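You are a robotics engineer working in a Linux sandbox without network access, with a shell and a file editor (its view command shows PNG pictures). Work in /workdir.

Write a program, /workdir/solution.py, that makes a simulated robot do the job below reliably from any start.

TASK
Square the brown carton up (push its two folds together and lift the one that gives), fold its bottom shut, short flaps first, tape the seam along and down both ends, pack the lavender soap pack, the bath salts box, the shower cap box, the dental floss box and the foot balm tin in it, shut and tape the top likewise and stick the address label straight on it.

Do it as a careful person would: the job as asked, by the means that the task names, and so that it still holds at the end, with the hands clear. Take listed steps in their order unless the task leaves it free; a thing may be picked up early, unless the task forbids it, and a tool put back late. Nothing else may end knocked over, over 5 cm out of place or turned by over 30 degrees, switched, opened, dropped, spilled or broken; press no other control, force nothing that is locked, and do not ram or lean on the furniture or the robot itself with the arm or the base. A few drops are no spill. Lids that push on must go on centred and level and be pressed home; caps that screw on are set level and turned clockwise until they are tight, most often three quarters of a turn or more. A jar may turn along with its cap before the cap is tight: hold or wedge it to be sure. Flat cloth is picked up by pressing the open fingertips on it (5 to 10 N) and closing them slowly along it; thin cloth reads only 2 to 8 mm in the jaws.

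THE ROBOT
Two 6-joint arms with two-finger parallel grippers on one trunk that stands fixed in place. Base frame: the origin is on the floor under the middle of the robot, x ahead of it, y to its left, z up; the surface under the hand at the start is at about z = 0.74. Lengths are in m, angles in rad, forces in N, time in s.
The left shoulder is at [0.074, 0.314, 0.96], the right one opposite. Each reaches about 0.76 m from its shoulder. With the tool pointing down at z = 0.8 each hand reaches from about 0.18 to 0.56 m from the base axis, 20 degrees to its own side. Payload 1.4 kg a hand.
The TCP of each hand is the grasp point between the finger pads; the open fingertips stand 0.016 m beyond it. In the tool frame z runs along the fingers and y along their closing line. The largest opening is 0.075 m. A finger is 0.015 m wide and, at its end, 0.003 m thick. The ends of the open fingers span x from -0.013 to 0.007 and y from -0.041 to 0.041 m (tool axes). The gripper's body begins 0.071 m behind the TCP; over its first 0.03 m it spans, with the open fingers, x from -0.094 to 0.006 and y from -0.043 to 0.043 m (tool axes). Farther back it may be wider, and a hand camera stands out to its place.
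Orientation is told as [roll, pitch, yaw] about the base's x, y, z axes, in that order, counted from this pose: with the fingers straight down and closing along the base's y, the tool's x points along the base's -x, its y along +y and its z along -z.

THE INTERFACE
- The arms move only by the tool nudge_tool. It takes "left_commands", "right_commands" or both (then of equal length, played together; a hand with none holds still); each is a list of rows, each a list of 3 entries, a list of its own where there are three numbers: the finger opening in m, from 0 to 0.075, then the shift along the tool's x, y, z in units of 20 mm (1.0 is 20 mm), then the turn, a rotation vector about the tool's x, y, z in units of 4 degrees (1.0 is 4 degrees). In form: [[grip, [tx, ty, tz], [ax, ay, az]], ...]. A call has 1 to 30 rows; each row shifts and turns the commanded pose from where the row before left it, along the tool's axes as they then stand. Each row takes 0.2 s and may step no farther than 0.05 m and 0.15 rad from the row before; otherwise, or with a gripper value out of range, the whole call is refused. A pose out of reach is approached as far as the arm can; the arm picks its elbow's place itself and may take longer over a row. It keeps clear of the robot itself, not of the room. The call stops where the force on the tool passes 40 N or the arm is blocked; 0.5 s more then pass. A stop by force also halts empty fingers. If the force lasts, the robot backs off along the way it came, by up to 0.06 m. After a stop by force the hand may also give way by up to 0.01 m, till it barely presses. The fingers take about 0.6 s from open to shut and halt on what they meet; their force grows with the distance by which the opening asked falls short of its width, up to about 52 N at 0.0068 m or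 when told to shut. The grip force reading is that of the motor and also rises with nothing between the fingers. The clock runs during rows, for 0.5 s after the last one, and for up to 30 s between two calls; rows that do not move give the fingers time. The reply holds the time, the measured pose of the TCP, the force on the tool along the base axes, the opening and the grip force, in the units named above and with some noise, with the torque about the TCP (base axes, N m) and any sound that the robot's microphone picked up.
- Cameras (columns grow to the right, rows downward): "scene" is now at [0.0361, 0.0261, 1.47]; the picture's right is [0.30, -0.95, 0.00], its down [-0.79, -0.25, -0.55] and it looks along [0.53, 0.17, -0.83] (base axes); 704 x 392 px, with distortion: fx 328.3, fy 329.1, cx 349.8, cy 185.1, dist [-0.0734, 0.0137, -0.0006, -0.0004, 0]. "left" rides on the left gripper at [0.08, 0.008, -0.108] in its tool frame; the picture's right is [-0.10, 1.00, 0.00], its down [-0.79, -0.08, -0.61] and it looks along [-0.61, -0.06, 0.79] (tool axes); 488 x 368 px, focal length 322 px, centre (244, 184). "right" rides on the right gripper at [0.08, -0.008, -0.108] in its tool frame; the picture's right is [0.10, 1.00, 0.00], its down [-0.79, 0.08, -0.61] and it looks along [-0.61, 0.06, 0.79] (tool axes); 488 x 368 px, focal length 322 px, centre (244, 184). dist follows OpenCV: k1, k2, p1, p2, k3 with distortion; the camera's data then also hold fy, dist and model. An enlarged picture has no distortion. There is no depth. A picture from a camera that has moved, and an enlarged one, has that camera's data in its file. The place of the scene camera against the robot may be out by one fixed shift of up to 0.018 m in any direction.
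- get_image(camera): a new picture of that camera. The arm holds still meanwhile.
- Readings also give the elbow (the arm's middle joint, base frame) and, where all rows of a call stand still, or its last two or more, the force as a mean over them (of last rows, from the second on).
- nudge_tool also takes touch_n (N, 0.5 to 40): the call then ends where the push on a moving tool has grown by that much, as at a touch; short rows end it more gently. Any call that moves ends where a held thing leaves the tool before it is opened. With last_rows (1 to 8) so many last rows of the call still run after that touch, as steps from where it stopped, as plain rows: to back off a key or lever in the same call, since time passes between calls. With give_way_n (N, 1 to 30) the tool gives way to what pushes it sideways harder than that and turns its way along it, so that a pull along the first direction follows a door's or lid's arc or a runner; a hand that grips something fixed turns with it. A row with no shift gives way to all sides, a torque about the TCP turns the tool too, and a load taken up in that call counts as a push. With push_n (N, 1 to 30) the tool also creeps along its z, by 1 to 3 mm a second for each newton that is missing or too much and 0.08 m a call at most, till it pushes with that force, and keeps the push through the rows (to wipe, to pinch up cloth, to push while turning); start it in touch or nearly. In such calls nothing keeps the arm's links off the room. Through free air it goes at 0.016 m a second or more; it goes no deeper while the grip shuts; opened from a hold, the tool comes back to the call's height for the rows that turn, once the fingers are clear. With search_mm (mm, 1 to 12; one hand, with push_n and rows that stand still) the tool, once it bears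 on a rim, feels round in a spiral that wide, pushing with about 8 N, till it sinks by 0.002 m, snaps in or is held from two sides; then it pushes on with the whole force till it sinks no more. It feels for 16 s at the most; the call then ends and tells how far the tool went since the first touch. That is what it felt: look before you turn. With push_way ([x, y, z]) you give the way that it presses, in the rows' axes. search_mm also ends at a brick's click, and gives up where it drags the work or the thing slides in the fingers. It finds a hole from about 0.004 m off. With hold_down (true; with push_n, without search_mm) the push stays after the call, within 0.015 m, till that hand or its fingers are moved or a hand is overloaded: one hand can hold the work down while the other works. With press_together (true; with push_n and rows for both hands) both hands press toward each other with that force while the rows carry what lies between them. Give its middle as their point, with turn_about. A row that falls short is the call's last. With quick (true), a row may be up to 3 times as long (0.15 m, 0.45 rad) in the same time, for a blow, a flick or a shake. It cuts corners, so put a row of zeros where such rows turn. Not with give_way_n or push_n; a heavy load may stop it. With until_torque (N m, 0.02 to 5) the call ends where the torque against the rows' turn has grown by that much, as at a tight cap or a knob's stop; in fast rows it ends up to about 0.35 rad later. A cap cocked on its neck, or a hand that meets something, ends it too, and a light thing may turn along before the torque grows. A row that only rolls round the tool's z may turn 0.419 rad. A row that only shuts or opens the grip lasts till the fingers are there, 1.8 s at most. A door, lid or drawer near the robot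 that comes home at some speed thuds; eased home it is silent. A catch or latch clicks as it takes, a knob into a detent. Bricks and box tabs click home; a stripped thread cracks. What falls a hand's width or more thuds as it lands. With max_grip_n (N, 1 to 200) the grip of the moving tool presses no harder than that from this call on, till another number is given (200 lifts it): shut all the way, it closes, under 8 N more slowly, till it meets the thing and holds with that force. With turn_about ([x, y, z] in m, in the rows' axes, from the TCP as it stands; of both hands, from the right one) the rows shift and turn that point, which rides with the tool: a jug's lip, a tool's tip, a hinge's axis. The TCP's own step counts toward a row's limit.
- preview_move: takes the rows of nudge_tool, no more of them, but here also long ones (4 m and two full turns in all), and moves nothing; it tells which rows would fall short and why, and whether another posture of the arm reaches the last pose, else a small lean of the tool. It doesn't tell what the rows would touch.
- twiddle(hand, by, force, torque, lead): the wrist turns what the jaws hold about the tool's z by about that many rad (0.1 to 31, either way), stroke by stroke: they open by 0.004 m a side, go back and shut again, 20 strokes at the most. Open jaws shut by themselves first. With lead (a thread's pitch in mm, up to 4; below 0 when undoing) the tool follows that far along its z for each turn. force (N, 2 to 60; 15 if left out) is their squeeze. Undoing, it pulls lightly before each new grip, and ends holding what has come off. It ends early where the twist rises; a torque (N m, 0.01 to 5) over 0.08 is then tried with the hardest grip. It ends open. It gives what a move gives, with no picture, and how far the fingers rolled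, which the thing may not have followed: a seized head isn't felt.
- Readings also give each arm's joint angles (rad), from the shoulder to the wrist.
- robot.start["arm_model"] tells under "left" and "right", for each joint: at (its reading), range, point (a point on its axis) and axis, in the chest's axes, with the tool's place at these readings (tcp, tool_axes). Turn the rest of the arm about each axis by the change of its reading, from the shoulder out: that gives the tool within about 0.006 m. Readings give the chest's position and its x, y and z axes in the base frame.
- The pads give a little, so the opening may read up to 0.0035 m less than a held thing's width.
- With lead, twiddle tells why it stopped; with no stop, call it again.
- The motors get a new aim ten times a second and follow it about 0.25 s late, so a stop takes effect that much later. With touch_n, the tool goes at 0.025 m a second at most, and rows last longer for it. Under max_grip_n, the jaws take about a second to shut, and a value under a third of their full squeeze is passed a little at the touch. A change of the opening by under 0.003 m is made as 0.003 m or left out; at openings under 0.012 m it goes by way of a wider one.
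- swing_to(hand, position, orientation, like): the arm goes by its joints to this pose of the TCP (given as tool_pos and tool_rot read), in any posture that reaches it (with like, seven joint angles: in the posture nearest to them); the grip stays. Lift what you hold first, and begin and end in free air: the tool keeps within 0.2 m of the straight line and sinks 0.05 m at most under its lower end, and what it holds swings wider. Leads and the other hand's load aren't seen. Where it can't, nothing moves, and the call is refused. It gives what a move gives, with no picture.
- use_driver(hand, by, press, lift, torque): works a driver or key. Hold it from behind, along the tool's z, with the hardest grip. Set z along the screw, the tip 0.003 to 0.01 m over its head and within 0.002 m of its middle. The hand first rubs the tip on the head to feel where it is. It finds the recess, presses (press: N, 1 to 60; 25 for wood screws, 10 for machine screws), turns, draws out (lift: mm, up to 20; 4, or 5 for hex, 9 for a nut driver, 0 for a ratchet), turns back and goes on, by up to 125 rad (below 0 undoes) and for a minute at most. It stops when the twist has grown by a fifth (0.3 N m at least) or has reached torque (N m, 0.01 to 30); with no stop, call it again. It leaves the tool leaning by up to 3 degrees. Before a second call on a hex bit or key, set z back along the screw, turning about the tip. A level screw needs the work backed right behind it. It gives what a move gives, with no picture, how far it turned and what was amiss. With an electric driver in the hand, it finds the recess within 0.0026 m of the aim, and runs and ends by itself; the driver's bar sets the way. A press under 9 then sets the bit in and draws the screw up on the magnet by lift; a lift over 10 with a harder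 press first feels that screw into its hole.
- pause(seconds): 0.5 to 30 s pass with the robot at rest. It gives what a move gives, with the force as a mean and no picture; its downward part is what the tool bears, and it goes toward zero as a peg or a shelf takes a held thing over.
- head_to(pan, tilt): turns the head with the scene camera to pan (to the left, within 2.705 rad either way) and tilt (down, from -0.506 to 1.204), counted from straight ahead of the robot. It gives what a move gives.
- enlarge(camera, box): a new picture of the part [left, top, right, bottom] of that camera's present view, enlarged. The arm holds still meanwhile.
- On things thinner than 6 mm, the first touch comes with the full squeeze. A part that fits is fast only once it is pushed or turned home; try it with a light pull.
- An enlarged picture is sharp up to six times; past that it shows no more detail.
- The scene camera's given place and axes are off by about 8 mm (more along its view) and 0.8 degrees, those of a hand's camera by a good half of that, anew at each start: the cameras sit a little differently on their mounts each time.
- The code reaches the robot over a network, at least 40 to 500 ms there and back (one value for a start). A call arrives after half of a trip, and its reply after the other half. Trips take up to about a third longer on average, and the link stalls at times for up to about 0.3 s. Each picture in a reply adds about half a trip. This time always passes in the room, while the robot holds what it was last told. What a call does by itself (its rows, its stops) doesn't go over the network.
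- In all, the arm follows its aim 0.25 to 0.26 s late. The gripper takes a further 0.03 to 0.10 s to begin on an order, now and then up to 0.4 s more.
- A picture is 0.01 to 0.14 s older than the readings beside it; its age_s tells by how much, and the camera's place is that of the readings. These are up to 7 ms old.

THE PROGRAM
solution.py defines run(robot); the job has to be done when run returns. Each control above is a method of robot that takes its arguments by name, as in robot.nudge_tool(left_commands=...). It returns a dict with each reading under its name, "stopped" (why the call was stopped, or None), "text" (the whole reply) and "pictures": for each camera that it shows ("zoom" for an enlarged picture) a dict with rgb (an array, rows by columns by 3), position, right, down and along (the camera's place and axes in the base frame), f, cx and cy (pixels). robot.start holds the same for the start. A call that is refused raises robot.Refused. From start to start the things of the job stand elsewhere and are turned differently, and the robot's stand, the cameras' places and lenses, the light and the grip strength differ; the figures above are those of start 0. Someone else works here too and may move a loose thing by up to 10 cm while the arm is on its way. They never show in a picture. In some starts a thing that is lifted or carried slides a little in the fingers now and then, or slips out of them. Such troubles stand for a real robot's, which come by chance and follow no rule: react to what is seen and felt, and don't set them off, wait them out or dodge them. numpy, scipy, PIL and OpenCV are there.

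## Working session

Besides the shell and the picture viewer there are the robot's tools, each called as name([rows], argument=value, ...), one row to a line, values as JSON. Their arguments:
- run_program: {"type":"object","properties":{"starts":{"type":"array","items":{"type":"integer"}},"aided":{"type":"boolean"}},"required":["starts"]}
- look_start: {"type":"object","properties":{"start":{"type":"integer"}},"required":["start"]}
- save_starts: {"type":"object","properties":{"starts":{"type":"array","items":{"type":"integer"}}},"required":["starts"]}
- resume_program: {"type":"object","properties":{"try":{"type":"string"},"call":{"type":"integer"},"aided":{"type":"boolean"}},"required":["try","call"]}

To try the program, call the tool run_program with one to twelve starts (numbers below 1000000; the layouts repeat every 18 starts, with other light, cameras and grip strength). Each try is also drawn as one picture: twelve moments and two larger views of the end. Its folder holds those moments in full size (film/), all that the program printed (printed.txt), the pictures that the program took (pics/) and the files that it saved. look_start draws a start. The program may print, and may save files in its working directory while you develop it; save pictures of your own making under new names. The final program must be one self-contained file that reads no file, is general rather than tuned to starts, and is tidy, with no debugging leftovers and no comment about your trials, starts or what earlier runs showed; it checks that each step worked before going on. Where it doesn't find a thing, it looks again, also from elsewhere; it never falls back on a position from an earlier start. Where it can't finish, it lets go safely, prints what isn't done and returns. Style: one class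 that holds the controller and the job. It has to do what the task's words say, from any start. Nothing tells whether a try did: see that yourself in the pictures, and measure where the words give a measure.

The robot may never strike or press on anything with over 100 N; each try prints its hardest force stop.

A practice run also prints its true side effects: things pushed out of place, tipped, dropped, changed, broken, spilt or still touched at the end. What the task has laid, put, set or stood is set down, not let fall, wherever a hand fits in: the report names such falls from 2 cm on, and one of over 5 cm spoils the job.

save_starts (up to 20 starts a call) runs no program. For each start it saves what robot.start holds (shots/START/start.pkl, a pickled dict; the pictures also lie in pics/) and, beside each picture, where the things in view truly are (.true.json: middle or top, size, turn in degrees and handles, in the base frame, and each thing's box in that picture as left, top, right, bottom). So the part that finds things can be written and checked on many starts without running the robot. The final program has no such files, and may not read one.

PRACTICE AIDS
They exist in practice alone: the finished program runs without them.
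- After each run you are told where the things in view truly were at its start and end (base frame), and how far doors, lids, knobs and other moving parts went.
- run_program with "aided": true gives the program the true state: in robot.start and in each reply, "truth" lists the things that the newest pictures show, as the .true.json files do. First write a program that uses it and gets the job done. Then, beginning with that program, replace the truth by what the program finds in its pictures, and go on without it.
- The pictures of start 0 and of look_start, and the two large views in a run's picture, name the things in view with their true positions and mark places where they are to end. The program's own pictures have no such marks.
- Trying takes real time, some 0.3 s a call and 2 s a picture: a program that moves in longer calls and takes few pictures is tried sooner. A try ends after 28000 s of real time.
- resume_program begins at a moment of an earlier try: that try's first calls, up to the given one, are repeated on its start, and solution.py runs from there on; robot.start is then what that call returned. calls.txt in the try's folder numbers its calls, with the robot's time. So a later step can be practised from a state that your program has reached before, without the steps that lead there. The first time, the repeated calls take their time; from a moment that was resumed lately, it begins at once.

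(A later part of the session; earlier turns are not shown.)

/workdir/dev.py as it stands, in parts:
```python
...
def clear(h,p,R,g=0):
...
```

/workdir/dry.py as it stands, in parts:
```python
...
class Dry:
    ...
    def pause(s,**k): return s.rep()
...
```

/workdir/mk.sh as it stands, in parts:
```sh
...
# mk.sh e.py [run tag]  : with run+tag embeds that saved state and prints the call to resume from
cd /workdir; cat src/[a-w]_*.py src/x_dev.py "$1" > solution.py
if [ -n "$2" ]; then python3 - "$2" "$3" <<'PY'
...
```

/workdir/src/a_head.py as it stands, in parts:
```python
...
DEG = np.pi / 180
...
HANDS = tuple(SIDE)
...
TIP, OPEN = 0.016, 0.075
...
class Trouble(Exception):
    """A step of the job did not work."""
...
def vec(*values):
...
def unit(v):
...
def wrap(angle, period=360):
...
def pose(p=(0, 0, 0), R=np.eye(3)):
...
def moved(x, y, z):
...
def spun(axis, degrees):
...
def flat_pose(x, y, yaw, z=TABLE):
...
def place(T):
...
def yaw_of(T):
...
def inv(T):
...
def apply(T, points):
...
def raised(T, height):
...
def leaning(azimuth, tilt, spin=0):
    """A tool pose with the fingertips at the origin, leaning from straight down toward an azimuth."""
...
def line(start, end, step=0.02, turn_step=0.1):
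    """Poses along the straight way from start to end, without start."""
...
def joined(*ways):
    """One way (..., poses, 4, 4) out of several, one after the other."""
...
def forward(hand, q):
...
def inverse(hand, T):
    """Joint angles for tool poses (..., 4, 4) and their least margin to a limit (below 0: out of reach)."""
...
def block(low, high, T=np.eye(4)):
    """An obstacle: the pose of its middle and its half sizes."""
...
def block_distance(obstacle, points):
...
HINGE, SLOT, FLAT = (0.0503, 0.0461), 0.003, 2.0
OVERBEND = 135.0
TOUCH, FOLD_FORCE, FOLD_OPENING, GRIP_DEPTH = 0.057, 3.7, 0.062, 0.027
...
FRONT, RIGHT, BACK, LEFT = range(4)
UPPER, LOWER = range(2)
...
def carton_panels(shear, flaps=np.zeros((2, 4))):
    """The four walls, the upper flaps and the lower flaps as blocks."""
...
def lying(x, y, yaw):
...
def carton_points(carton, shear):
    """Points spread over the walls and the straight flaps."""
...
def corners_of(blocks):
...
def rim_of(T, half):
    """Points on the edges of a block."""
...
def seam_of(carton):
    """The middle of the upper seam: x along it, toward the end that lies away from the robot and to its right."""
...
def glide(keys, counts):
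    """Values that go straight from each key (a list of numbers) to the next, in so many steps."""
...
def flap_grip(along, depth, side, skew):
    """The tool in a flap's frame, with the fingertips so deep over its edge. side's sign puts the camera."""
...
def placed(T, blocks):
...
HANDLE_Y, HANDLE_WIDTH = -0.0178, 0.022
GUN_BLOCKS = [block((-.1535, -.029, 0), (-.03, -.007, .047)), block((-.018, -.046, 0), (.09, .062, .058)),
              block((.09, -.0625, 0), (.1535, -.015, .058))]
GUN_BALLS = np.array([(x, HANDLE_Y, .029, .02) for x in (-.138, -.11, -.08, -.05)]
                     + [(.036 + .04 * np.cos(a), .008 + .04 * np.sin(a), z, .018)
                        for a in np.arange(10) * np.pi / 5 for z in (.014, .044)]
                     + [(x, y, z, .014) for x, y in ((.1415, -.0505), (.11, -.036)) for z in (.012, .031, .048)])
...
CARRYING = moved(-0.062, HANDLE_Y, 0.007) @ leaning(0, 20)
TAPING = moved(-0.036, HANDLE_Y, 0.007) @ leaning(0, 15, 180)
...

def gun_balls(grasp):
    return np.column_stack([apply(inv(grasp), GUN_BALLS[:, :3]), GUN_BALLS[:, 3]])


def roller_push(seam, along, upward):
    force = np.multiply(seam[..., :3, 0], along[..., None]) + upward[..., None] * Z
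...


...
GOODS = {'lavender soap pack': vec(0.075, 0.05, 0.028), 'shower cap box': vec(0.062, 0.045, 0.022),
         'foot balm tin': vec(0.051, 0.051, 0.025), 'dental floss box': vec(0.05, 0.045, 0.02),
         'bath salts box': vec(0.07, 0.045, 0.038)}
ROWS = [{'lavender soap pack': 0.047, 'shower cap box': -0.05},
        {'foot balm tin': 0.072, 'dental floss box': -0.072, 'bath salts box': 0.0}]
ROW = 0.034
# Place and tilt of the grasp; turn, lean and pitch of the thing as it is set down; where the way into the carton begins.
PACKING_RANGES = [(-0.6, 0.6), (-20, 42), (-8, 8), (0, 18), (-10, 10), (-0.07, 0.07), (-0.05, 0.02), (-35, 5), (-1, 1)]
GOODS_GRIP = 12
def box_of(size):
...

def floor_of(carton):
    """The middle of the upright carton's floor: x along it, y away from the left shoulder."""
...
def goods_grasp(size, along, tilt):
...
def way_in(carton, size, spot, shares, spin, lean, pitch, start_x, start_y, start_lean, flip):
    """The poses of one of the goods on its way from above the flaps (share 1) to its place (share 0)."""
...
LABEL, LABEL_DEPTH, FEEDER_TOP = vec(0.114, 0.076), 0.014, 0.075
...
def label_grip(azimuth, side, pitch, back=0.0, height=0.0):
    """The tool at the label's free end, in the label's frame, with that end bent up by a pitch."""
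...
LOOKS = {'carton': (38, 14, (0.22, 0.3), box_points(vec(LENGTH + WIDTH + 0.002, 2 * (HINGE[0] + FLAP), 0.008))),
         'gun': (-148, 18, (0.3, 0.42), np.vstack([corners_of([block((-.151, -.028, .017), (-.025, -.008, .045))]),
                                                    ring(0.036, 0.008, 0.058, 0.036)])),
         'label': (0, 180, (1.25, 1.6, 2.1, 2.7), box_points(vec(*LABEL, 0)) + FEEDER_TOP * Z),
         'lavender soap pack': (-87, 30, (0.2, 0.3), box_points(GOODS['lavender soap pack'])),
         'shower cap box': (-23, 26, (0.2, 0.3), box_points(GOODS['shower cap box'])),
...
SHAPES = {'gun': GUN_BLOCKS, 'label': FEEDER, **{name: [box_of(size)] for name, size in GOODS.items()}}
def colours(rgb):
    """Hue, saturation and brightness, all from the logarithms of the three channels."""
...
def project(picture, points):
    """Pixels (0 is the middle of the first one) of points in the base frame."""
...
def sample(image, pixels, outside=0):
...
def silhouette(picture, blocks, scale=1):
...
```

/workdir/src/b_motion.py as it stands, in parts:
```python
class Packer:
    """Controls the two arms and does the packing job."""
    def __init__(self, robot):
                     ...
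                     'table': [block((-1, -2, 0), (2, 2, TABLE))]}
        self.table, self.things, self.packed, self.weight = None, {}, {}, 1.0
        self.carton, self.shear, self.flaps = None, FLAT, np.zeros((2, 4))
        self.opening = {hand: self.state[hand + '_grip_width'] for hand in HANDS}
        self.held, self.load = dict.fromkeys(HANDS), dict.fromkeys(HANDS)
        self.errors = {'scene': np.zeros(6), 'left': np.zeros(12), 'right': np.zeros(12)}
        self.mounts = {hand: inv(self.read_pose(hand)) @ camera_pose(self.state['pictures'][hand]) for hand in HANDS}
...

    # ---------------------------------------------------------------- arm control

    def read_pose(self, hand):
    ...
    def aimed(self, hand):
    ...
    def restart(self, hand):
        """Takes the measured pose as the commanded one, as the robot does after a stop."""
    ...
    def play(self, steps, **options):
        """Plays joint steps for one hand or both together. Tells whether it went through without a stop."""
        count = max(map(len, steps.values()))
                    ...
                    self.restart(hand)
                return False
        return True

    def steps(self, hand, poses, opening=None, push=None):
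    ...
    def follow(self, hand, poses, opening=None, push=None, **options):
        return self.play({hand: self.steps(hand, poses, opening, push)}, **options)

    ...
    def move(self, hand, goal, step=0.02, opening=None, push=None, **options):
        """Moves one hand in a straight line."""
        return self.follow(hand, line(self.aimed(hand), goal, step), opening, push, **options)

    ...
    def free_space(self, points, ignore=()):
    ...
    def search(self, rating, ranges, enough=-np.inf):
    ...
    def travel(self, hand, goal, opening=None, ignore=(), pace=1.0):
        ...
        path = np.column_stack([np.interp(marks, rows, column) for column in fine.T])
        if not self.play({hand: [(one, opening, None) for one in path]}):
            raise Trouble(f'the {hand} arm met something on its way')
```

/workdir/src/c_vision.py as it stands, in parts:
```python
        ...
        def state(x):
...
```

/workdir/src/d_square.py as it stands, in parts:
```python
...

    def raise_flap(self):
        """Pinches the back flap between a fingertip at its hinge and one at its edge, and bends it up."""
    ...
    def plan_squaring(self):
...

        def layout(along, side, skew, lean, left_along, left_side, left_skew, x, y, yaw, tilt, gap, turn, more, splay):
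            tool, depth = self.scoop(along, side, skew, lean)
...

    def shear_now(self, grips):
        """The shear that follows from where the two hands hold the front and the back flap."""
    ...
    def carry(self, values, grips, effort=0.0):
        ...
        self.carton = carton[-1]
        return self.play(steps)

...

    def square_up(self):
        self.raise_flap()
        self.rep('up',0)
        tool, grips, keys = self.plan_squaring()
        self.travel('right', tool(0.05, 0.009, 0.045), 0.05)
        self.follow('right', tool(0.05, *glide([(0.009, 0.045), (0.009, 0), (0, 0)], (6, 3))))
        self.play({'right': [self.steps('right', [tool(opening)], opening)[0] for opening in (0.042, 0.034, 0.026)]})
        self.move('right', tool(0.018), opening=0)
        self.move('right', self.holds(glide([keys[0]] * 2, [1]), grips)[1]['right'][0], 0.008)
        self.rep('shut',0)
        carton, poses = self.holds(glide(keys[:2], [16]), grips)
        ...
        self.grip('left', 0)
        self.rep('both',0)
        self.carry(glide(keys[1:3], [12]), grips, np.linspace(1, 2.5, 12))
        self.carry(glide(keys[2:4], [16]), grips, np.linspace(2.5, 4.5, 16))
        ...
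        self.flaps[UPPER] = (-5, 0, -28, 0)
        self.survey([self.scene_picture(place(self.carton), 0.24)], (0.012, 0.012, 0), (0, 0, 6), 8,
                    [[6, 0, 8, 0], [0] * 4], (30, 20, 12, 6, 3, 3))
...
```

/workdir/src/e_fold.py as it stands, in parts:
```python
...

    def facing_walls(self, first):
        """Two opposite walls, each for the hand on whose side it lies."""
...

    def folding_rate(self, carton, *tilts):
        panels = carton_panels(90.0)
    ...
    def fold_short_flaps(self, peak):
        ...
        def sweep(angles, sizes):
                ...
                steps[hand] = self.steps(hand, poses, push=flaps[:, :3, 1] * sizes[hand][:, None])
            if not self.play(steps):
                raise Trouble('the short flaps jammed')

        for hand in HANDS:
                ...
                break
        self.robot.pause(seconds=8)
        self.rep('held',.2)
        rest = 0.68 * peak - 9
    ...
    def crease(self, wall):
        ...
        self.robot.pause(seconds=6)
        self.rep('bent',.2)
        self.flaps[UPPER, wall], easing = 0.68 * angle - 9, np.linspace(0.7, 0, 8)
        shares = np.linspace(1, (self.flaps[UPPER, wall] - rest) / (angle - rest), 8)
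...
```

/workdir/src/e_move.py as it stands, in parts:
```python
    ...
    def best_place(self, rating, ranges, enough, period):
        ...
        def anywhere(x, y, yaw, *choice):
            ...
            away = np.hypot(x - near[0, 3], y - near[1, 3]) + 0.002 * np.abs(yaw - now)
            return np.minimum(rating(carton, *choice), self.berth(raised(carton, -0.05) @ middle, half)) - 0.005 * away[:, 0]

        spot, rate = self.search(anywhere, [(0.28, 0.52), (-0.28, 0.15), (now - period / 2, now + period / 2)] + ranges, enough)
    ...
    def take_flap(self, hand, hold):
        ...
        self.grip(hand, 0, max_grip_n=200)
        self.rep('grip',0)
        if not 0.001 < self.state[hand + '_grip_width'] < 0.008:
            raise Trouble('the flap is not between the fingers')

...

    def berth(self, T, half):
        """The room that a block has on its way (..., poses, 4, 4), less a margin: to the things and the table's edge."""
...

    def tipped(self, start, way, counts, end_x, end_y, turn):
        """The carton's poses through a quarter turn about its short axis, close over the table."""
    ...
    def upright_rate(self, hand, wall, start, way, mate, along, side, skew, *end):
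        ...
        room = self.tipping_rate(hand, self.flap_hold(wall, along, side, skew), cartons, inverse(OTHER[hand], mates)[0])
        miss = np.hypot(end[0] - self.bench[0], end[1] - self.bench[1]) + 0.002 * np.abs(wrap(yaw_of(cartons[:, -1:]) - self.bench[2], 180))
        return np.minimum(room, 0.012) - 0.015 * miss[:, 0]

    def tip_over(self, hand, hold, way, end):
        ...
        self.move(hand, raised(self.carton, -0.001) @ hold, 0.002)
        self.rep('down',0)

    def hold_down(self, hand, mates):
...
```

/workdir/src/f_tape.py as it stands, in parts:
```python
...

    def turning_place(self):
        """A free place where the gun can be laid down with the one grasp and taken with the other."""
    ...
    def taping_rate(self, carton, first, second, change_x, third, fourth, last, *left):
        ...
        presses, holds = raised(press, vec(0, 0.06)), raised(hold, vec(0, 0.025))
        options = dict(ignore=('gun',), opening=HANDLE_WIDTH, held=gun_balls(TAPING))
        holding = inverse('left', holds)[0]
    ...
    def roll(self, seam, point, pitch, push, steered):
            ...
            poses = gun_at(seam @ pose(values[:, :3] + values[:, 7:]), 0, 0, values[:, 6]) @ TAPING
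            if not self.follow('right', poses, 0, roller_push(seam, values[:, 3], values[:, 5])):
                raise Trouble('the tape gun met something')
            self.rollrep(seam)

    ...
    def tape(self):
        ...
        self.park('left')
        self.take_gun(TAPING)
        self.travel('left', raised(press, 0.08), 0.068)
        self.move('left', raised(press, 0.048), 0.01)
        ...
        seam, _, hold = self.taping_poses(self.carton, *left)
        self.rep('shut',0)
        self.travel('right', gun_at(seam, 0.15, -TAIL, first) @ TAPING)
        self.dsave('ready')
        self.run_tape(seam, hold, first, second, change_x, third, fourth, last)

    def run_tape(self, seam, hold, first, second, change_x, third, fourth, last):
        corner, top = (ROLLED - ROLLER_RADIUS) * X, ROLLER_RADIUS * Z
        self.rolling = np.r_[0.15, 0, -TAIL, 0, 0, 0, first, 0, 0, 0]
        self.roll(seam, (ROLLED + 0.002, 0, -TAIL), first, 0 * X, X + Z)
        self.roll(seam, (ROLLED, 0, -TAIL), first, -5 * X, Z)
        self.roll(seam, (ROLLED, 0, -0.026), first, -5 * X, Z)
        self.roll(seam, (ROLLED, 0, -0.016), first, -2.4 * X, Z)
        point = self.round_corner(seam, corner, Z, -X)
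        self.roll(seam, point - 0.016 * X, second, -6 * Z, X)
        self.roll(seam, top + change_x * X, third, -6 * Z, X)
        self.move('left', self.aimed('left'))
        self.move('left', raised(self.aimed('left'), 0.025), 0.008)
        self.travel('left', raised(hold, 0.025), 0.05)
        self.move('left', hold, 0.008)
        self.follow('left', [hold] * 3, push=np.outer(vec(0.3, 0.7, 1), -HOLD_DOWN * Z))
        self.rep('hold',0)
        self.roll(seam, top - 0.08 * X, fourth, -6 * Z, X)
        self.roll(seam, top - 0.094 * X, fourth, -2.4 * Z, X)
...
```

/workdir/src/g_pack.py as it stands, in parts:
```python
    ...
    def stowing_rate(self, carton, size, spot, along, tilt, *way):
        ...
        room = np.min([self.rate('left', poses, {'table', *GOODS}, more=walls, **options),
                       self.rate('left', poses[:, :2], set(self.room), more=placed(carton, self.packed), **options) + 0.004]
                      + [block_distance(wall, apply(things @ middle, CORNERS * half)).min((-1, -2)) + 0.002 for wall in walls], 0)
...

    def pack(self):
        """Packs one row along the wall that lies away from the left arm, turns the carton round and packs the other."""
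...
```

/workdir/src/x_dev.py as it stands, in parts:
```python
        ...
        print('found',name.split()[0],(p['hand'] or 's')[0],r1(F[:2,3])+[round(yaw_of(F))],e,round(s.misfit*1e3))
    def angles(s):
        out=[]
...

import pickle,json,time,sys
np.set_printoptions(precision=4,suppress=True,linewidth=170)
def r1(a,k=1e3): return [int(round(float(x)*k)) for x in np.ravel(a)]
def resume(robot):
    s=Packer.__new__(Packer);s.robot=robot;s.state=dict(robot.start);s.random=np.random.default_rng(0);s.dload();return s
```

View /workdir/v/a.png

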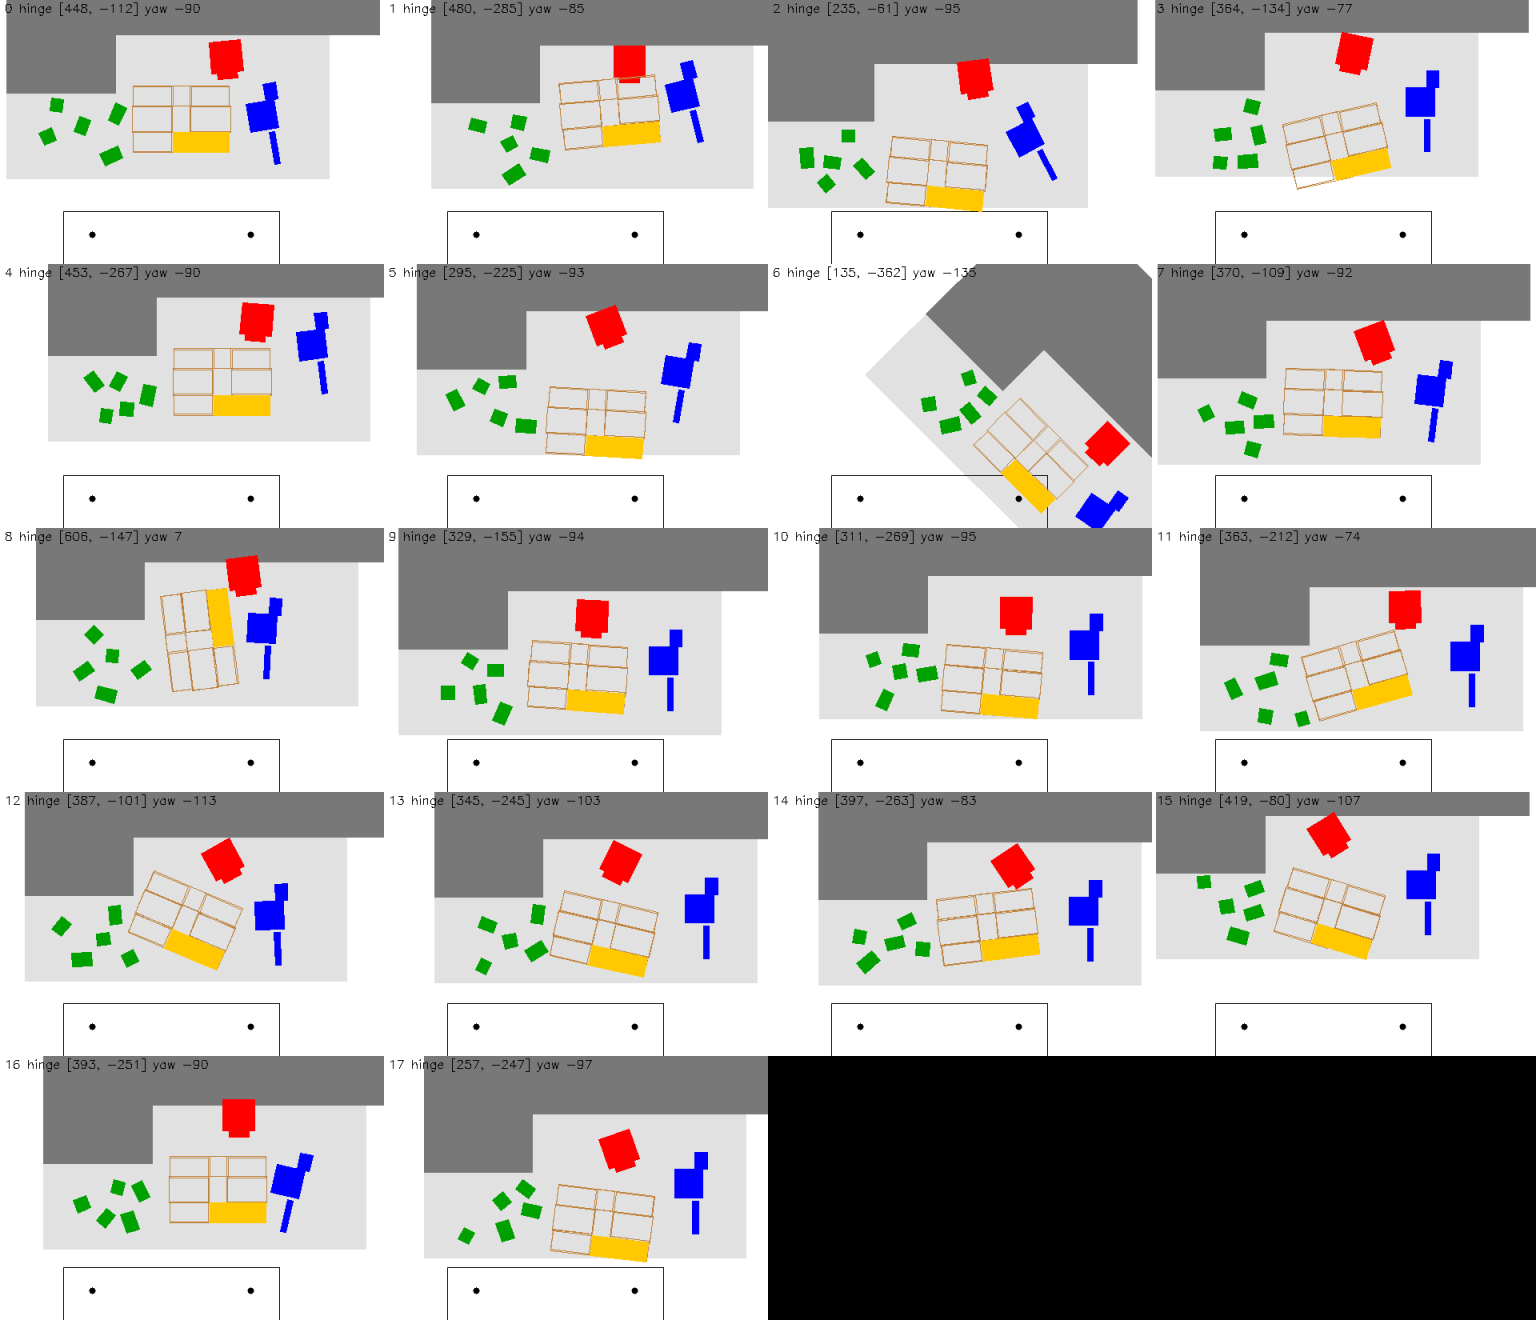

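```bash
cd /workdir && python3 - <<'E'
import re
def sub(f,a,b,n=1):
    s=open(f).read();assert s.count(a)>=1,(f,a);open(f,'w').write(s.replace(a,b) if n==0 else s.replace(a,b,n))
def cut(f,a,b,new):
    s=open(f).read();i=s.index(a);j=s.index(b,i) if b else len(s);open(f,'w').write(s[:i]+new+s[j:])
open('ed.py','w').write('''def sub(f,a,b,n=1):
    f='/workdir/src/'+f;s=open(f).read();assert s.count(a)>=1,(f,a);open(f,'w').write(s.replace(a,b) if n==0 else s.replace(a,b,n))
def cut(f,a,b,new):
    f='/workdir/src/'+f;s=open(f).read();i=s.index(a);j=s.index(b,i) if b else len(s);open(f,'w').write(s[:i]+new+s[j:])
''')
E
python3 - <<'E'
import sys;sys.path.insert(0,'/workdir')
from ed import *
# ---- motion
sub('b_motion.py','''"""Plays joint steps for one hand or both together. Tells whether it went through without a stop."""''','''"""Plays joint steps for one hand or both together."""''')
sub('b_motion.py','''                return False
        return True
''','''                raise Trouble(f"the arm was stopped: {self.state['stopped']}")
''')
sub('b_motion.py','''        return self.play({hand: self.steps(hand, poses, opening, push)}, **options)''','''        self.play({hand: self.steps(hand, poses, opening, push)}, **options)''')
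sub('b_motion.py','''        return self.follow(hand, line(''','''        self.follow(hand, line(''')
sub('b_motion.py','''        if not self.play({hand: [(one, opening, None) for one in path]}):
            raise Trouble(f'the {hand} arm met something on its way')
''','''        self.play({hand: [(one, opening, None) for one in path]})
''')
sub('b_motion.py','''        self.table, self.things, self.packed, self.weight = None, {}, {}, 1.0
''','''        self.table, self.overview, self.gun_home, self.rolling = None, None, None, None
        self.things, self.packed, self.weight, self.standing = {}, {}, 1.0, False
''')
sub('b_motion.py','''        self.held, self.load = dict.fromkeys(HANDS), dict.fromkeys(HANDS)
''','''        self.carried, self.held, self.load = (dict.fromkeys(HANDS) for _ in range(3))
''')
# ---- squaring
cut('d_square.py','    def raise_flap','    def raise_flap','''    def slide_flat(self):
        """Both hands press on the flat carton and slide it to where its back flap is in good reach."""
        start, (middle, half) = (*self.carton[:2, 3], yaw_of(self.carton)), self.hull()

        def ways(counts, x, y, yaw, bow_x, bow_y, *presses):
            turn = wrap(yaw - start[2])
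            keys = [start, start, ((start[0] + x) / 2 + bow_x, (start[1] + y) / 2 + bow_y, start[2] + turn / 2),
                    (x, y, start[2] + turn)]
            cartons = lying(*glide(keys, counts))
            return cartons, {hand: pose(place(cartons @ moved(along, 0.003, across))) @ leaning(*lean)
                             for hand, (along, across, *lean) in zip(HANDS, (presses[:5], presses[5:]))}

        def rating(x, y, yaw, *choice):
            cartons, poses = ways((1, 2, 2), x, y, yaw, *choice)
            options = dict(push=-SLIDING * Z, opening=0)
            room = np.min([self.rate('left', poses['left'], other=inverse('right', poses['right'])[0], **options),
                           self.rate('right', poses['right'], other=False, **options),
                           self.berth(cartons[:, 1:] @ middle, half) + 0.01], 0)
            miss = np.hypot(x - 0.45, y + 0.1) + 0.002 * np.abs(yaw + 90) + 0.2 * np.hypot(*choice[:2])
            narrow = np.maximum(0.22 - np.abs(choice[2] - choice[7]), 0)
            return np.minimum(room, 0.012) - (0.05 * miss + 0.05 * narrow + 2e-5 * (choice[5] + choice[10]))[:, 0]

        press = [(-0.16, 0.16), (-0.04, 0.04), (-180, 180), (0, 35), (-180, 180)]
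        choice, rate = self.search(rating, [(0.38, 0.52), (-0.22, 0), (-115, -65)] + [(-0.08, 0.08)] * 2 + press * 2, 0.005)
        print('!slide', np.round(choice, 2), r1([rate]))
        _, poses = ways((1, 9, 9), *choice)
        for hand in HANDS:
            self.travel(hand, raised(poses[hand][0], 0.04), 0)
        self.play({hand: self.steps(hand, raised(poses[hand][0], vec(0.025, 0.012, 0.004, 0))) for hand in HANDS})
        pushes = {hand: SLIDING * (0.3 * unit(np.diff(place(way), axis=0, prepend=place(way[:1]) + Z)) - Z)
                  for hand, way in poses.items()}
        self.play({hand: self.steps(hand, joined(way, way[-1], way[-1]), push=np.r_[pushes[hand], [-SLIDING * Z] * 2])
                   for hand, way in poses.items()})
        self.play({hand: self.steps(hand, raised(poses[hand][-1], vec(0, 0.015, 0.04))) for hand in HANDS})
        self.put('carton', flat_pose(*choice[:3]))
        self.find_flat()

    def find_flat(self):
        self.park(*HANDS)
        self.find('carton')
        self.survey([self.scene_picture(place(self.carton), 0.24)])

''')
cut('d_square.py','        def layout(','    def shear_now','''        def layout(along, side, skew, lean, left_along, left_side, left_skew, x, y, yaw, tilt, gap, turn, more, splay,
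                   end_x, end_y, back):
            tool, depth = self.scoop(along, side, skew, lean)
            grips = {'right': flap_grip(along, depth, -side, skew),
                     'left': flap_grip(left_along, 0.026, left_side, left_skew)}
            keys = [lying_at + [lean - 90], [x, y, yaw, tilt, 0, FLAT, 0, -gap],
                    [(2 * x + end_x) / 3, (2 * y + end_y) / 3, yaw + turn, 90, 0.015, 50, -splay, -splay],
                    [end_x, end_y, yaw + turn + more, 90, 0.015, OVERBEND, -splay, -splay],
                    [end_x, end_y, yaw + turn + more + back, 90, 0.01, 90, -splay, -splay]]
            return tool, grips, keys

        def rating(*choice):
            tool, grips, keys = layout(*choice)
            values = glide(keys, (3, 2, 2, 1))
            carton, poses = self.holds(values, grips)
            flaps = placed(carton, carton_panels(values[5], [[values[6], 0, values[7], 0], [0] * 4])[4:8])
            left, right, away = poses['left'][:, 2:], inverse('right', poses['right'][:, 2:])[0], moved(0, 0, -0.05)
            return np.min([
                self.rate('right', tool(0.05, 0.009, vec(0, 0.045)), opening=0.05, other=False),
                self.rate('right', poses['right'], (), opening=0, other=False, more=flaps[:2] + flaps[3:]),
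                self.rate('left', left, (), opening=0, other=right, more=[(T[:, 2:], half) for T, half in flaps[1:]]),
                self.rate('left', left[:, :1] @ away, (), opening=0.045, other=right[:, :1],
                          more=[(T[:, 2:3], half) for T, half in flaps[1:]]),
                *(inverse(hand, poses[hand][:, -1] @ away)[1] / 10 for hand in HANDS),
                self.free_space(carton_points(carton, values[5])) - 0.01,
                self.on_table(carton_points(carton[:, -1:], 90.0)).min((-1, -2)) - 0.005], 0)

        self.opening['right'] = 0
        y, least_lean = self.carton[1, 3], max(20, 57 + self.flaps[UPPER, BACK])
        choice, rate = self.search(rating, [(-0.085, -0.02), (-1, 1), (-30, 30), (least_lean, 60),
                                            (0.045, 0.09), (-1, 1), (-25, 25), (0.3, 0.5), (y - 0.12, y + 0.12),
                                            (-150, -40), (40, 80), (35, 60), (-70, 20), (-110, 0), (0, 20),
                                            (0.32, 0.52), (-0.2, 0.1), (-30, 60)], 0.014)
        self.opening['right'] = OPEN
        print('!plan', r1(choice[[0, 4, 7, 8, 15, 16]]), r1(choice[[1, 5]] > 0, 1), r1(choice[[2, 3, 6, 9, 10, 11, 12, 13, 14, 17]], 1), r1([rate]))
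        return layout(*choice)

''')
sub('d_square.py','        return self.play(steps)','        self.play(steps)')
sub('d_square.py','''    def square_up(self):
        self.raise_flap()
''','''    def square_up(self):
        """Raises the back flap, lifts the carton by it, and opens it with both hands till it stays square."""
        self.shear = FLAT
        self.find_flat()
        for _ in range(2):
            x, y, _ = place(self.under_hinge())
            if not (0.35 < x < 0.49 and -0.3 < y < -0.05 and -118 < yaw_of(self.carton) < -68):
                self.slide_flat()
        self.raise_flap()
''')
sub('d_square.py','''        self.rep('shut',0)
''','''        self.check_flap('right')
''')
sub('d_square.py','''        self.rep('both',0)
''','''        self.check_flap('left')
''')
cut('d_square.py','''        self.survey([self.scene_picture(place(self.carton), 0.24)], (0.012, 0.012, 0), (0, 0, 6), 8,''',None,'''        self.look_over(8, (6, 0, 8, 0))
''')
sub('a_head.py','OVERBEND = 135.0','OVERBEND, SLIDING = 135.0, 8.0')
# ---- folding
sub('e_fold.py','''            if not self.play(steps):
                raise Trouble('the short flaps jammed')
''','''            self.play(steps)
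''')
cut('e_fold.py','    def facing_walls','    def folding_rate','')
sub('e_fold.py','''                break
        self.robot.pause(seconds=8)''','''                break
        if min(now.values()) < peak - 20:
            raise Trouble('the short flaps do not fold')
        self.robot.pause(seconds=8)''')
sub('e_fold.py','''        self.rep('bent',.2)
''','''        self.check_flap(hand)
''')
# ---- moving
sub('e_move.py','''        self.rep('grip',0)
        if not 0.001 < self.state[hand + '_grip_width'] < 0.008:
''','''        self.check_flap(hand)

    def check_flap(self, hand):
        self.rep('flap',0)
        if not 0.001 < self.state[hand + '_grip_width'] < 0.008:
''')
sub('e_move.py','''        self.rep('grip',0)
        self.move(mate, press)''','''        self.check_flap(hand)
        self.move(mate, press)''')
sub('e_move.py','''            return np.minimum(rating(carton, *choice), self.berth(raised(carton, -0.05) @ middle, half)) - 0.005 * away[:, 0]
''','''            room = self.berth(raised(carton, -0.05) @ middle, half, placed(self.gun_home, GUN_BLOCKS))
            return np.minimum(rating(carton, *choice), room) - 0.005 * away[:, 0]
''')
cut('e_move.py','    def berth','    def tipped','''    def berth(self, T, half, more=()):
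        """The room that a block has on its way (..., poses, 4, 4), less a margin: to the things and the table's edge."""
        points = rim_of(T, half)
        small = corners_of([part for name in SHAPES for part in self.room.get(name, ())] + list(more))
        gap = np.minimum(self.free_space(points), block_distance((T, half), small).min((-1, -2)))
        return np.minimum(gap - 0.012, self.on_table(points).min((-1, -2)) + 0.01)

''')
sub('e_move.py','''        miss = np.hypot(end[0] - self.bench[0], end[1] - self.bench[1]) + 0.002 * np.abs(wrap(yaw_of(cartons[:, -1:]) - self.bench[2], 180))
        return np.minimum(room, 0.012) - 0.015 * miss[:, 0]
''','''        return np.minimum(room, 0.012) + 0.1 * self.packing_rate(cartons[:, -1:])
''')
sub('e_move.py','''        self.rep('down',0)
''','''        self.check_flap(hand)
''')
# ---- gun and tape
cut('f_tape.py','''
    # ------''','    def turning_place','''
    # ---------------------------------------------------------------- carrying things

    def take(self, hand, name, grasp, opening):
        """Comes down on a thing that lies on the table, grips it and lifts it."""
        self.travel(hand, raised(self.things[name] @ grasp, 0.075), opening)
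        if not self.still_there(name, hand):
            raise Trouble(f'the {name} has been moved')
        goal = self.things[name] @ grasp
        self.follow(hand, raised(goal, vec(0.06, 0.045, 0.03, 0.018, 0.009, 0.003, 0)))
        self.grip(hand, 0, max_grip_n=GOODS_GRIP if name in GOODS else 200)
        self.carried[hand] = name, grasp
        self.check_grip(hand)
        del self.room[name]
        self.held[hand] = balls_of(name, grasp)
        self.load[hand] = np.r_[Z, 0, 0, 0] if name in GOODS else np.r_[3.4 * Z, apply(inv(grasp), (0.02, 0, 0.028))]
        self.move(hand, raised(goal, 0.08), 0.015)
        self.check_grip(hand)

    def holding(self, hand):
        name = self.carried[hand][0]
        return -0.005 < self.state[hand + '_grip_width'] - (GOODS[name][1] if name in GOODS else HANDLE_WIDTH) < 0.004

    def check_grip(self, hand):
        if not self.holding(hand):
            raise Trouble(f'the {self.carried[hand][0]} is not between the fingers')

    def release(self, hand, opening):
        self.grip(hand, opening)
        self.carried[hand] = self.held[hand] = self.load[hand] = None

    def lay(self, hand, spot):
        """Sets what the hand carries down on the table."""
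        name, grasp = self.carried[hand]
        self.travel(hand, raised(spot @ grasp, 0.05))
        self.move(hand, raised(spot @ grasp, 0.002), 0.01)
        self.load[hand] = None
        self.move(hand, spot @ grasp)
        self.check_grip(hand)
        self.release(hand, min(self.state[hand + '_grip_width'] + 0.038, OPEN))
        self.put(name, spot)
        self.move(hand, raised(spot @ grasp, 0.08))

    # ---------------------------------------------------------------- the tape gun

    def move_gun(self, spot):
        """Takes the gun to another place on the table and makes sure that it lies there."""
        self.take('right', 'gun', CARRYING, 0.06)
        self.lay('right', spot)
        self.park('right')
        change = inv(spot) @ self.find('gun')
        if np.linalg.norm(place(change)) > 0.025 or abs(yaw_of(change)) > 12:
            raise Trouble('the tape gun does not lie where it should')

''')
sub('f_tape.py','gun_balls(TAPING)',"balls_of('gun', TAPING)")
sub('f_tape.py','''            if not self.follow('right', poses, 0, roller_push(seam, values[:, 3], values[:, 5])):
                raise Trouble('the tape gun met something')
''','''            self.follow('right', poses, 0, roller_push(seam, values[:, 3], values[:, 5]))
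''')
sub('f_tape.py','''        self.take_gun(TAPING)
''','''        self.take('right', 'gun', TAPING, 0.06)
''')
sub('f_tape.py','''third, fourth, last)

    def run_tape''','''third, fourth, last)
        self.move('left', self.aimed('left'))
        self.move('left', raised(self.aimed('left'), 0.04), 0.01)
        self.park('left')
        self.lay('right', self.things['gun'])
        self.look_over()
        if not self.taped():
            raise Trouble('the tape does not cover the seam')

    def taped(self):
        """Tells whether the whole seam is more deeply coloured than the bare card beside it."""
        seam = seam_of(self.carton)
        picture = self.scene_picture(place(seam), 0.16)
        points = vec(np.linspace(-0.1, 0.1, 21)[:, None], vec(-0.01, 0.01, -0.05, 0.05), 0)
        saturation = sample(colours(picture['rgb'])[1], project(picture, apply(seam, points)))
        print('!taped', r1(saturation[:, :2].min(1) / np.median(saturation[:, 2:]), 10))
        return (saturation[:, :2] > 1.3 * np.median(saturation[:, 2:])).mean() > 0.9

    def run_tape''')
cut('a_head.py','def gun_balls','def roller_push','')
sub('a_head.py','''def floor_of(carton):''','''def balls_of(name, grasp):
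    """Balls, in tool axes, that fill the gun or one of the goods."""
    balls = vec(vec(-0.2, 0.2) * GOODS[name][0], 0, GOODS[name][2] / 2, 0.03) if name in GOODS else GUN_BALLS
    return np.column_stack([apply(inv(grasp), balls[:, :3]), balls[:, 3]])


def floor_of(carton):''')
sub('a_head.py','''ROWS = [{'lavender soap pack': 0.047, 'shower cap box': -0.05},
        {'foot balm tin': 0.072, 'dental floss box': -0.072, 'bath salts box': 0.0}]
''','''ROWS = [{'lavender soap pack': 0.047, 'shower cap box': -0.05},
        {'foot balm tin': 0.072, 'dental floss box': -0.072, 'bath salts box': 0.0}]
''')
# ---- packing
sub('g_pack.py','placed(carton, self.packed)','placed(carton, self.packed.values())')
cut('g_pack.py','    def pack(self)',None,'''    def packing_rate(self, carton, side=None):
        """How well the carton stands for the left arm, with a given side (or either) of it away from that arm."""
        way = place(carton) - vec(0.06, 0.3, 0)
        turn = yaw_of(carton) + 90 * (side or 1) - np.arctan2(way[..., 1], way[..., 0]) / DEG
        askew, rim = np.abs(wrap(turn, 360 if side else 180)), rim_of(carton, vec(0.114, 0.079, 0.05))
        apart = [0.1 * (block_distance(self.room[name][0], rim).min(-1) - 0.02) for name in GOODS if name in self.room]
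        reach = np.abs(np.hypot(way[..., 0], way[..., 1]) - 0.475)
        return np.min([0.0005 * (22 - askew), 0.01 - 0.2 * np.maximum(reach - 0.055, 0)] + apart, 0).ravel()

    def pack(self, name):
        """Packs a thing in the row along the wall that lies away from the left arm. Each row has a wall of its own."""
        row = next(row for row in ROWS if name in row)
        side = next((np.sign(T[1, 3]) * (1 if other in row else -1) for other, (T, _) in self.packed.items()), None)
        self.arrange(lambda carton, spare: self.packing_rate(carton + 0 * spare[..., None, None], side), [(0, 1)], 0.004,
                     360 if side else 180)
        size, thing, spot = GOODS[name], self.find(name), row[name]
        turns, opening = (-180, 180) if name == 'foot balm tin' else (-1, 1), min(size[1] + 0.024, OPEN)

        def grasps(turn, along, tilt):
            return spun(Z, turn if name == 'foot balm tin' else 180 * (turn > 0)) @ goods_grasp(size, along, tilt)

        def rating(turn, along, tilt, *way):
            picking = self.rate('left', raised(thing @ grasps(turn, along, tilt), vec(0, 0.04, 0.08)), ('table', name),
                                opening=opening, other=False, more=self.panels()[:8])
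            stowing = self.stowing_rate(self.carton, size, spot, along, tilt, *way)
            return np.minimum(stowing, picking) + 0.05 * np.minimum(picking, 0.025)

        (turn, along, tilt, *way), rate = self.search(rating, [turns] + PACKING_RANGES, 0.006)
        print('!pack', name, np.round([turn, along, tilt, *way], 2), r1([rate]))
        self.take('left', name, grasps(turn, along, tilt), opening)
        shares = np.r_[np.linspace(1, 0.2, 9), 0.13, 0.08, 0.04, 0.015, 0, -0.005]
        poses = way_in(self.carton, size, spot, shares, *way) @ goods_grasp(size, along, tilt)
        self.travel('left', poses[0])
        self.check_grip('left')
        self.follow('left', poses)
        self.rep('down', 0, C=floor_of(self.carton))
        self.load['left'] = None
        self.release('left', size[1] + 0.01)
        self.follow('left', poses[-2::-1])
        self.packed[name], = placed(inv(self.carton) @ floor_of(self.carton) @ moved(spot, ROW, 0), [box_of(size)])
        self.weight += 0.5
        if not self.lies_in_carton(name):
            del self.packed[name]
            raise Trouble(f'the {name} is not in the carton')

    def lies_in_carton(self, name):
        """Tells whether the left hand's camera sees a thing's colour at its place in the carton."""
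        picture, (hue, spread, levels, _) = self.hand_picture('left'), LOOKS[name]
        hues, saturation, _ = colours(picture['rgb'])
        near = silhouette(picture, [(self.carton @ self.packed[name][0], self.packed[name][1] + 0.01)]) * picture['clear'] > 0
        share = ((np.abs(wrap(hues - hue)) < spread) & (saturation > levels[0]))[near].sum() / max(near.sum(), 1)
        t = self.truth(name); print('!in', r1([share], 100), t and (r1(apply(inv(floor_of(self.carton)),t['centre'])),t['yaw'],t['tilt']))
        return share > 0.08
''')
E
cat > src/h_label.py <<'E'

    # ---------------------------------------------------------------- the address label

    def label_place(self, turn, azimuth):
        """Where the label goes: along the seam and mostly on the flap on the hand's side."""
        return seam_of(self.carton) @ spun(Z, 180 * (turn > 0)) @ moved(0, -0.028 * np.sign(azimuth), 0)

    def stick_label(self):
        """Peels the label off its feeder by the free end, lays it on the carton from the far end on, and presses it."""
        self.find('label')
        self.travel('right', forward('right', self.viewpoints('right', place(self.things['label']) + FEEDER_TOP * Z, 1)[0]))
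        self.still_there('label', 'right')
        label, box = raised(self.things['label'], FEEDER_TOP), [block((-.114, -.079, -.1), (.114, .079, 0), seam_of(self.carton))]

        def rating(azimuth, side, picking, laying, turn):
            grip = label @ label_grip(azimuth, side, picking, 0, 0.0002 * picking)
            way = self.label_place(turn, azimuth) @ label_grip(azimuth, side, laying, vec(-0.04, 0), vec(0.1, 0.01))
            room = np.min([self.rate('right', grip @ moved(0, 0, vec(0, -0.02, -0.045)), ('label',), opening=0.026, more=box),
                           self.rate('right', grip, opening=0.026) + 0.004,
                           self.rate('right', way, opening=0.008, more=box) + 0.004], 0)
            return np.minimum(room, 0.012) - (2e-5 * np.abs(azimuth) + 1e-4 * (picking + laying))[:, 0]

        choice, rate = self.search(rating, [(-80, 80), (-1, 1), (3, 30), (15, 50), (-1, 1)], 0.004)
        print('!label', r1(choice, 1), r1([rate]))
        azimuth, side, picking, laying, turn = choice
        grip, spot = label @ label_grip(azimuth, side, picking, 0, 0.0002 * picking), self.label_place(turn, azimuth)
        self.travel('right', grip @ moved(0, 0, -0.045), 0.026)
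        self.follow('right', grip @ moved(0, 0, np.linspace(-0.04, 0, 6)))
        for _ in range(3):
            self.grip('right', 0, max_grip_n=200)
            self.rep('shut', .09, C=label)
            if self.state['right_grip_width'] < 0.001:
                break
            self.grip('right', 0.026)
            self.move('right', pose(-0.005 * label[:3, 0]) @ self.aimed('right'))
        else:
            raise Trouble('the fingers catch the feeder')
        self.follow('right', label @ label_grip(azimuth, side, picking, vec(0.003, 0.008, 0.015, 0.02, 0.025, 0.03),
                                                vec(0.006, 0.015, 0.03, 0.05, 0.08, 0.12)))
        self.travel('right', spot @ label_grip(azimuth, side, laying, -0.03, 0.11))
        self.rep('over', .12, C=spot)
        for height in (0.085, 0.065, 0.045, 0.025, 0.011):
            back = np.sqrt(0.097 ** 2 - min(height, 0.08) ** 2) - 0.099
            self.move('right', spot @ label_grip(azimuth, side, laying, back, height), 0.004)
        self.move('right', self.aimed('right'), opening=0.008)
        self.move('right', self.aimed('right') @ moved(0, 0, -0.044), 0.003)
        self.move('right', raised(self.aimed('right'), 0.04))
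        self.park('right')
        self.things['label on carton'] = self.labelled()

    def labelled(self):
        """The label's frame on the carton, by the white patch there."""
        seam = seam_of(self.carton)
        picture = self.scene_picture(place(seam), 0.16)
        points = vec(np.arange(-0.11, 0.11, 0.001)[:, None], np.arange(-0.075, 0.075, 0.001), 0)
        _, saturation, light = (sample(part, project(picture, apply(seam, points))) for part in colours(picture['rgb']))
        white = ((saturation < 0.25) & (light > np.median(light))).astype(np.uint8)
        white = cv2.morphologyEx(white, cv2.MORPH_OPEN, np.ones((3, 3))) > 0
        if white.sum() < 2500:
            raise Trouble('the label is not on the carton')
        (x, y), (length, width), turn = cv2.minAreaRect(points[white][:, :2].astype(np.float32))
        turn = wrap(turn + 90 * (length < width), 180)
        print('!labelled', r1([x, y, length, width]), round(turn), self.truth('address label'))
        return seam @ moved(x, y, 0) @ spun(Z, turn)

    def press_label(self):
        """Presses the label on with both fingertips, dab by dab from its middle outward."""
        label = self.things['label on carton']

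        def dab(along, tilt, turn):
            return label @ moved(along, 0, 0.001) @ spun(Z, 180 * (turn > 0)) @ leaning(0, tilt)

        def rating(tilt, turn):
            room = self.rate('right', dab(vec(-0.05, 0.05), tilt, turn), push=-10 * Z, opening=0.04)
            return np.minimum(room, 0.015) - 1e-4 * np.abs(tilt[:, 0])

        choice, rate = self.search(rating, [(-25, 25), (-1, 1)])
        print('!dab', r1(choice, 1), r1([rate]))
        self.travel('right', raised(dab(0, *choice), 0.03), 0.04)
        for along in sorted(np.linspace(-0.05, 0.05, 9), key=abs):
            self.follow('right', raised(dab(along, *choice), vec(0.014, 0.004, 0, 0, 0, 0, 0.014)),
                        push=np.outer(vec(0, 0, 0.5, 1, 1, 0, 0), -10 * Z))
        self.move('right', raised(self.aimed('right'), 0.03))
        self.park('right')
        if abs(wrap(yaw_of(self.labelled()) - yaw_of(self.carton), 180)) > 8:
            raise Trouble('the label is not straight')
E
cat > src/w_job.py <<'E'

    # ---------------------------------------------------------------- the job

    def let_go(self):
        """Sets down what the hands carry, opens them and takes them clear."""
        for hand in HANDS:
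            self.restart(hand)
        for hand in HANDS:
            try:
                if self.carried[hand] and self.holding(hand):
                    self.lay(hand, self.things[self.carried[hand][0]])
                self.release(hand, min(self.state[hand + '_grip_width'] + 0.022, OPEN))
                ways = [self.aimed(hand) @ moved(0, 0, -0.05), raised(self.aimed(hand), 0.05)]
                self.move(hand, max(ways, key=lambda T: min(inverse(hand, T)[1], 0)), 0.012)
                self.park(hand)
            except Trouble:
                self.restart(hand)

    def shutting(self, end, peak):
        return [(f'folding the short flaps of the {end}', self.fold_short_flaps, peak),
                (f'folding the front flap of the {end}', self.crease, FRONT),
                (f'folding the back flap of the {end}', self.crease, BACK), (f'taping the {end}', self.tape)]

    def work(self):
        """Does the steps in their order. A step that goes wrong is tried again."""
        steps = [('finding the things', self.look_round),
                 ('laying the tape gun ready', lambda: self.move_gun(self.turning_place())),
                 ('squaring the carton up', self.square_up), *self.shutting('bottom', 150),
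                 ('turning the carton over', self.turn_over),
                 *((f'packing the {name}', self.pack, name) for row in ROWS for name in row), *self.shutting('top', 138),
                 ('laying the label on', self.stick_label), ('pressing the label', self.press_label),
                 ('putting the tape gun back', lambda: self.move_gun(self.gun_home))]
        for number, (name, step, *arguments) in enumerate(steps):
            if self.dstep(number, name): continue
            for _ in range(4):
                try:
                    step(*arguments)
                    break
                except (Trouble, self.robot.Refused) as trouble:
                    reason = trouble
                    self.dtrouble(trouble)
                    self.let_go()
            else:
                print(f'Not done, because {reason}:', ', '.join(name for name, *_ in steps[number:]))
                return
        print('The carton is packed, taped and labelled.')
E
python3 - <<'E'
import sys;sys.path.insert(0,'/workdir')
from ed import *
sub('x_dev.py','''    def angles(s):''','''    def dstep(s,n,name):
        if n<getattr(s,'dfirst',0): return True
        if n>LAST: raise Stop()
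        s.dfirst=n;s.dn=0
        if n: s.dsave('s%d'%n)
        print('\\n#',n,name,'t=%d'%s.state['clock'],'cpu=%d'%time.process_time())
    def dtrouble(s,t):
        import traceback
        print('? step',s.dfirst,str(t)[:150],*[f'{f.name}:{f.lineno}' for f in traceback.extract_tb(t.__traceback__)[1:]][:4]);s.dn+=1
        if s.overview is not None: s.scene_picture()
        if s.dn>=TRIES: raise Stop()
    def angles(s):''')
sub('x_dev.py','import pickle,json,time,sys','''import pickle,json,time,sys
LAST,TRIES=99,4
class Stop(Exception): pass
def go(robot):
    s=resume(robot) if 'STATE' in globals() else Packer(robot)
    try: s.work()
    except Stop: pass
    return s''')
E
cat > e.py <<'E'
def run(robot): go(robot)
E
sed -i 's/^P.where_held=.*/P.where_held=lambda s,name,grasp:grasp\nP.labelled=lambda s:s.label_place(1,1)\nP.find=lambda s,n:s.things[n]/' dry.py
./mk.sh e.py; time python3 dry.py 7
```

```text
7 calls 169 cpu 51 drags 3 gaps 6 ? step 7 there is no free way for the right arm turn_over:1628 travel:803 plan:792 go:2103 try: s.work()
work:2037 step(*arguments)
turn_over:1623 rate, hand, wall, end, choice = max(options, key=lambda option: option[0])
ValueError('max() iterable argument is empty')
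!park [359, -406] 33 [28]
!pinch [-3] [1, 30, 54, 112]
!plan [-50, 75, 401, -44, 397, -25] [1, 1] [11, 33, 25, -139, 63, 43, -35, -40, 14, 6] [24]
!grip right [-49, 2, 24] [-1, 12]
!here [63.604 27.421 52.    24.933] [-221]
!there [ 0.397 -0.024 93.089 57.61  22.443 56.655 21.627] [11]
!drag [76, 77, 28, 77] right 2 [-21, 406, -27, 394, -25] [1, -8, -60]
!here [56.427 18.824 54.75  21.676] [12]
!here [ -0.083   0.679 -57.522  74.263] [4]
!here [  0.039  -0.621 -68.999  60.   ] [-8]
!there [  0.396  -0.017 104.576  -0.085  -0.852  70.     75.143] [4]
!drag [78, 78, 77, 78] left 2 [2, 402, -25, 399, -18] [0, 48, 11]
!here [-0.085 -0.697 70.    75.185] [4]
!here [ 95.637  72.779  -0.003  87.605  24.939  22.976  -0.074  46.555  -0.083   0.018   2.897  47.181 127.064] [-37]
!there [  0.323  -0.156 169.335  90.053  86.078   0.016  84.672  35.374  38.     -0.053  36.307   0.076   0.045 -92.3    53.238 134.057] [7]
!drag [52, 61, 38, -189] left 2 [-80, 396, -95, 349, -159] [-1, 60, 64]
!here [ 89.727  86.099   0.05   87.353  36.463  37.27   -0.059  34.201  -0.085   0.036 -92.714  42.543 142.214] [4]
!end [-475, -475, -465, -465, -365, -365] right 2 1 [  0.02  58.     0.33  -0.03 -54.27   0.07   0.15 -27.75   0.34   0.08 109.12]
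!cmdgap [126, 138, 6] leave_flap 1506
!cmdgap [73, 10, 27] roll 1767
!cmdgap [79, 10, 62] roll 1767
!cmdgap [85, 10, 63] roll 1767
real	0m51.626s
user	0m51.544s
sys	0m0.092s
```

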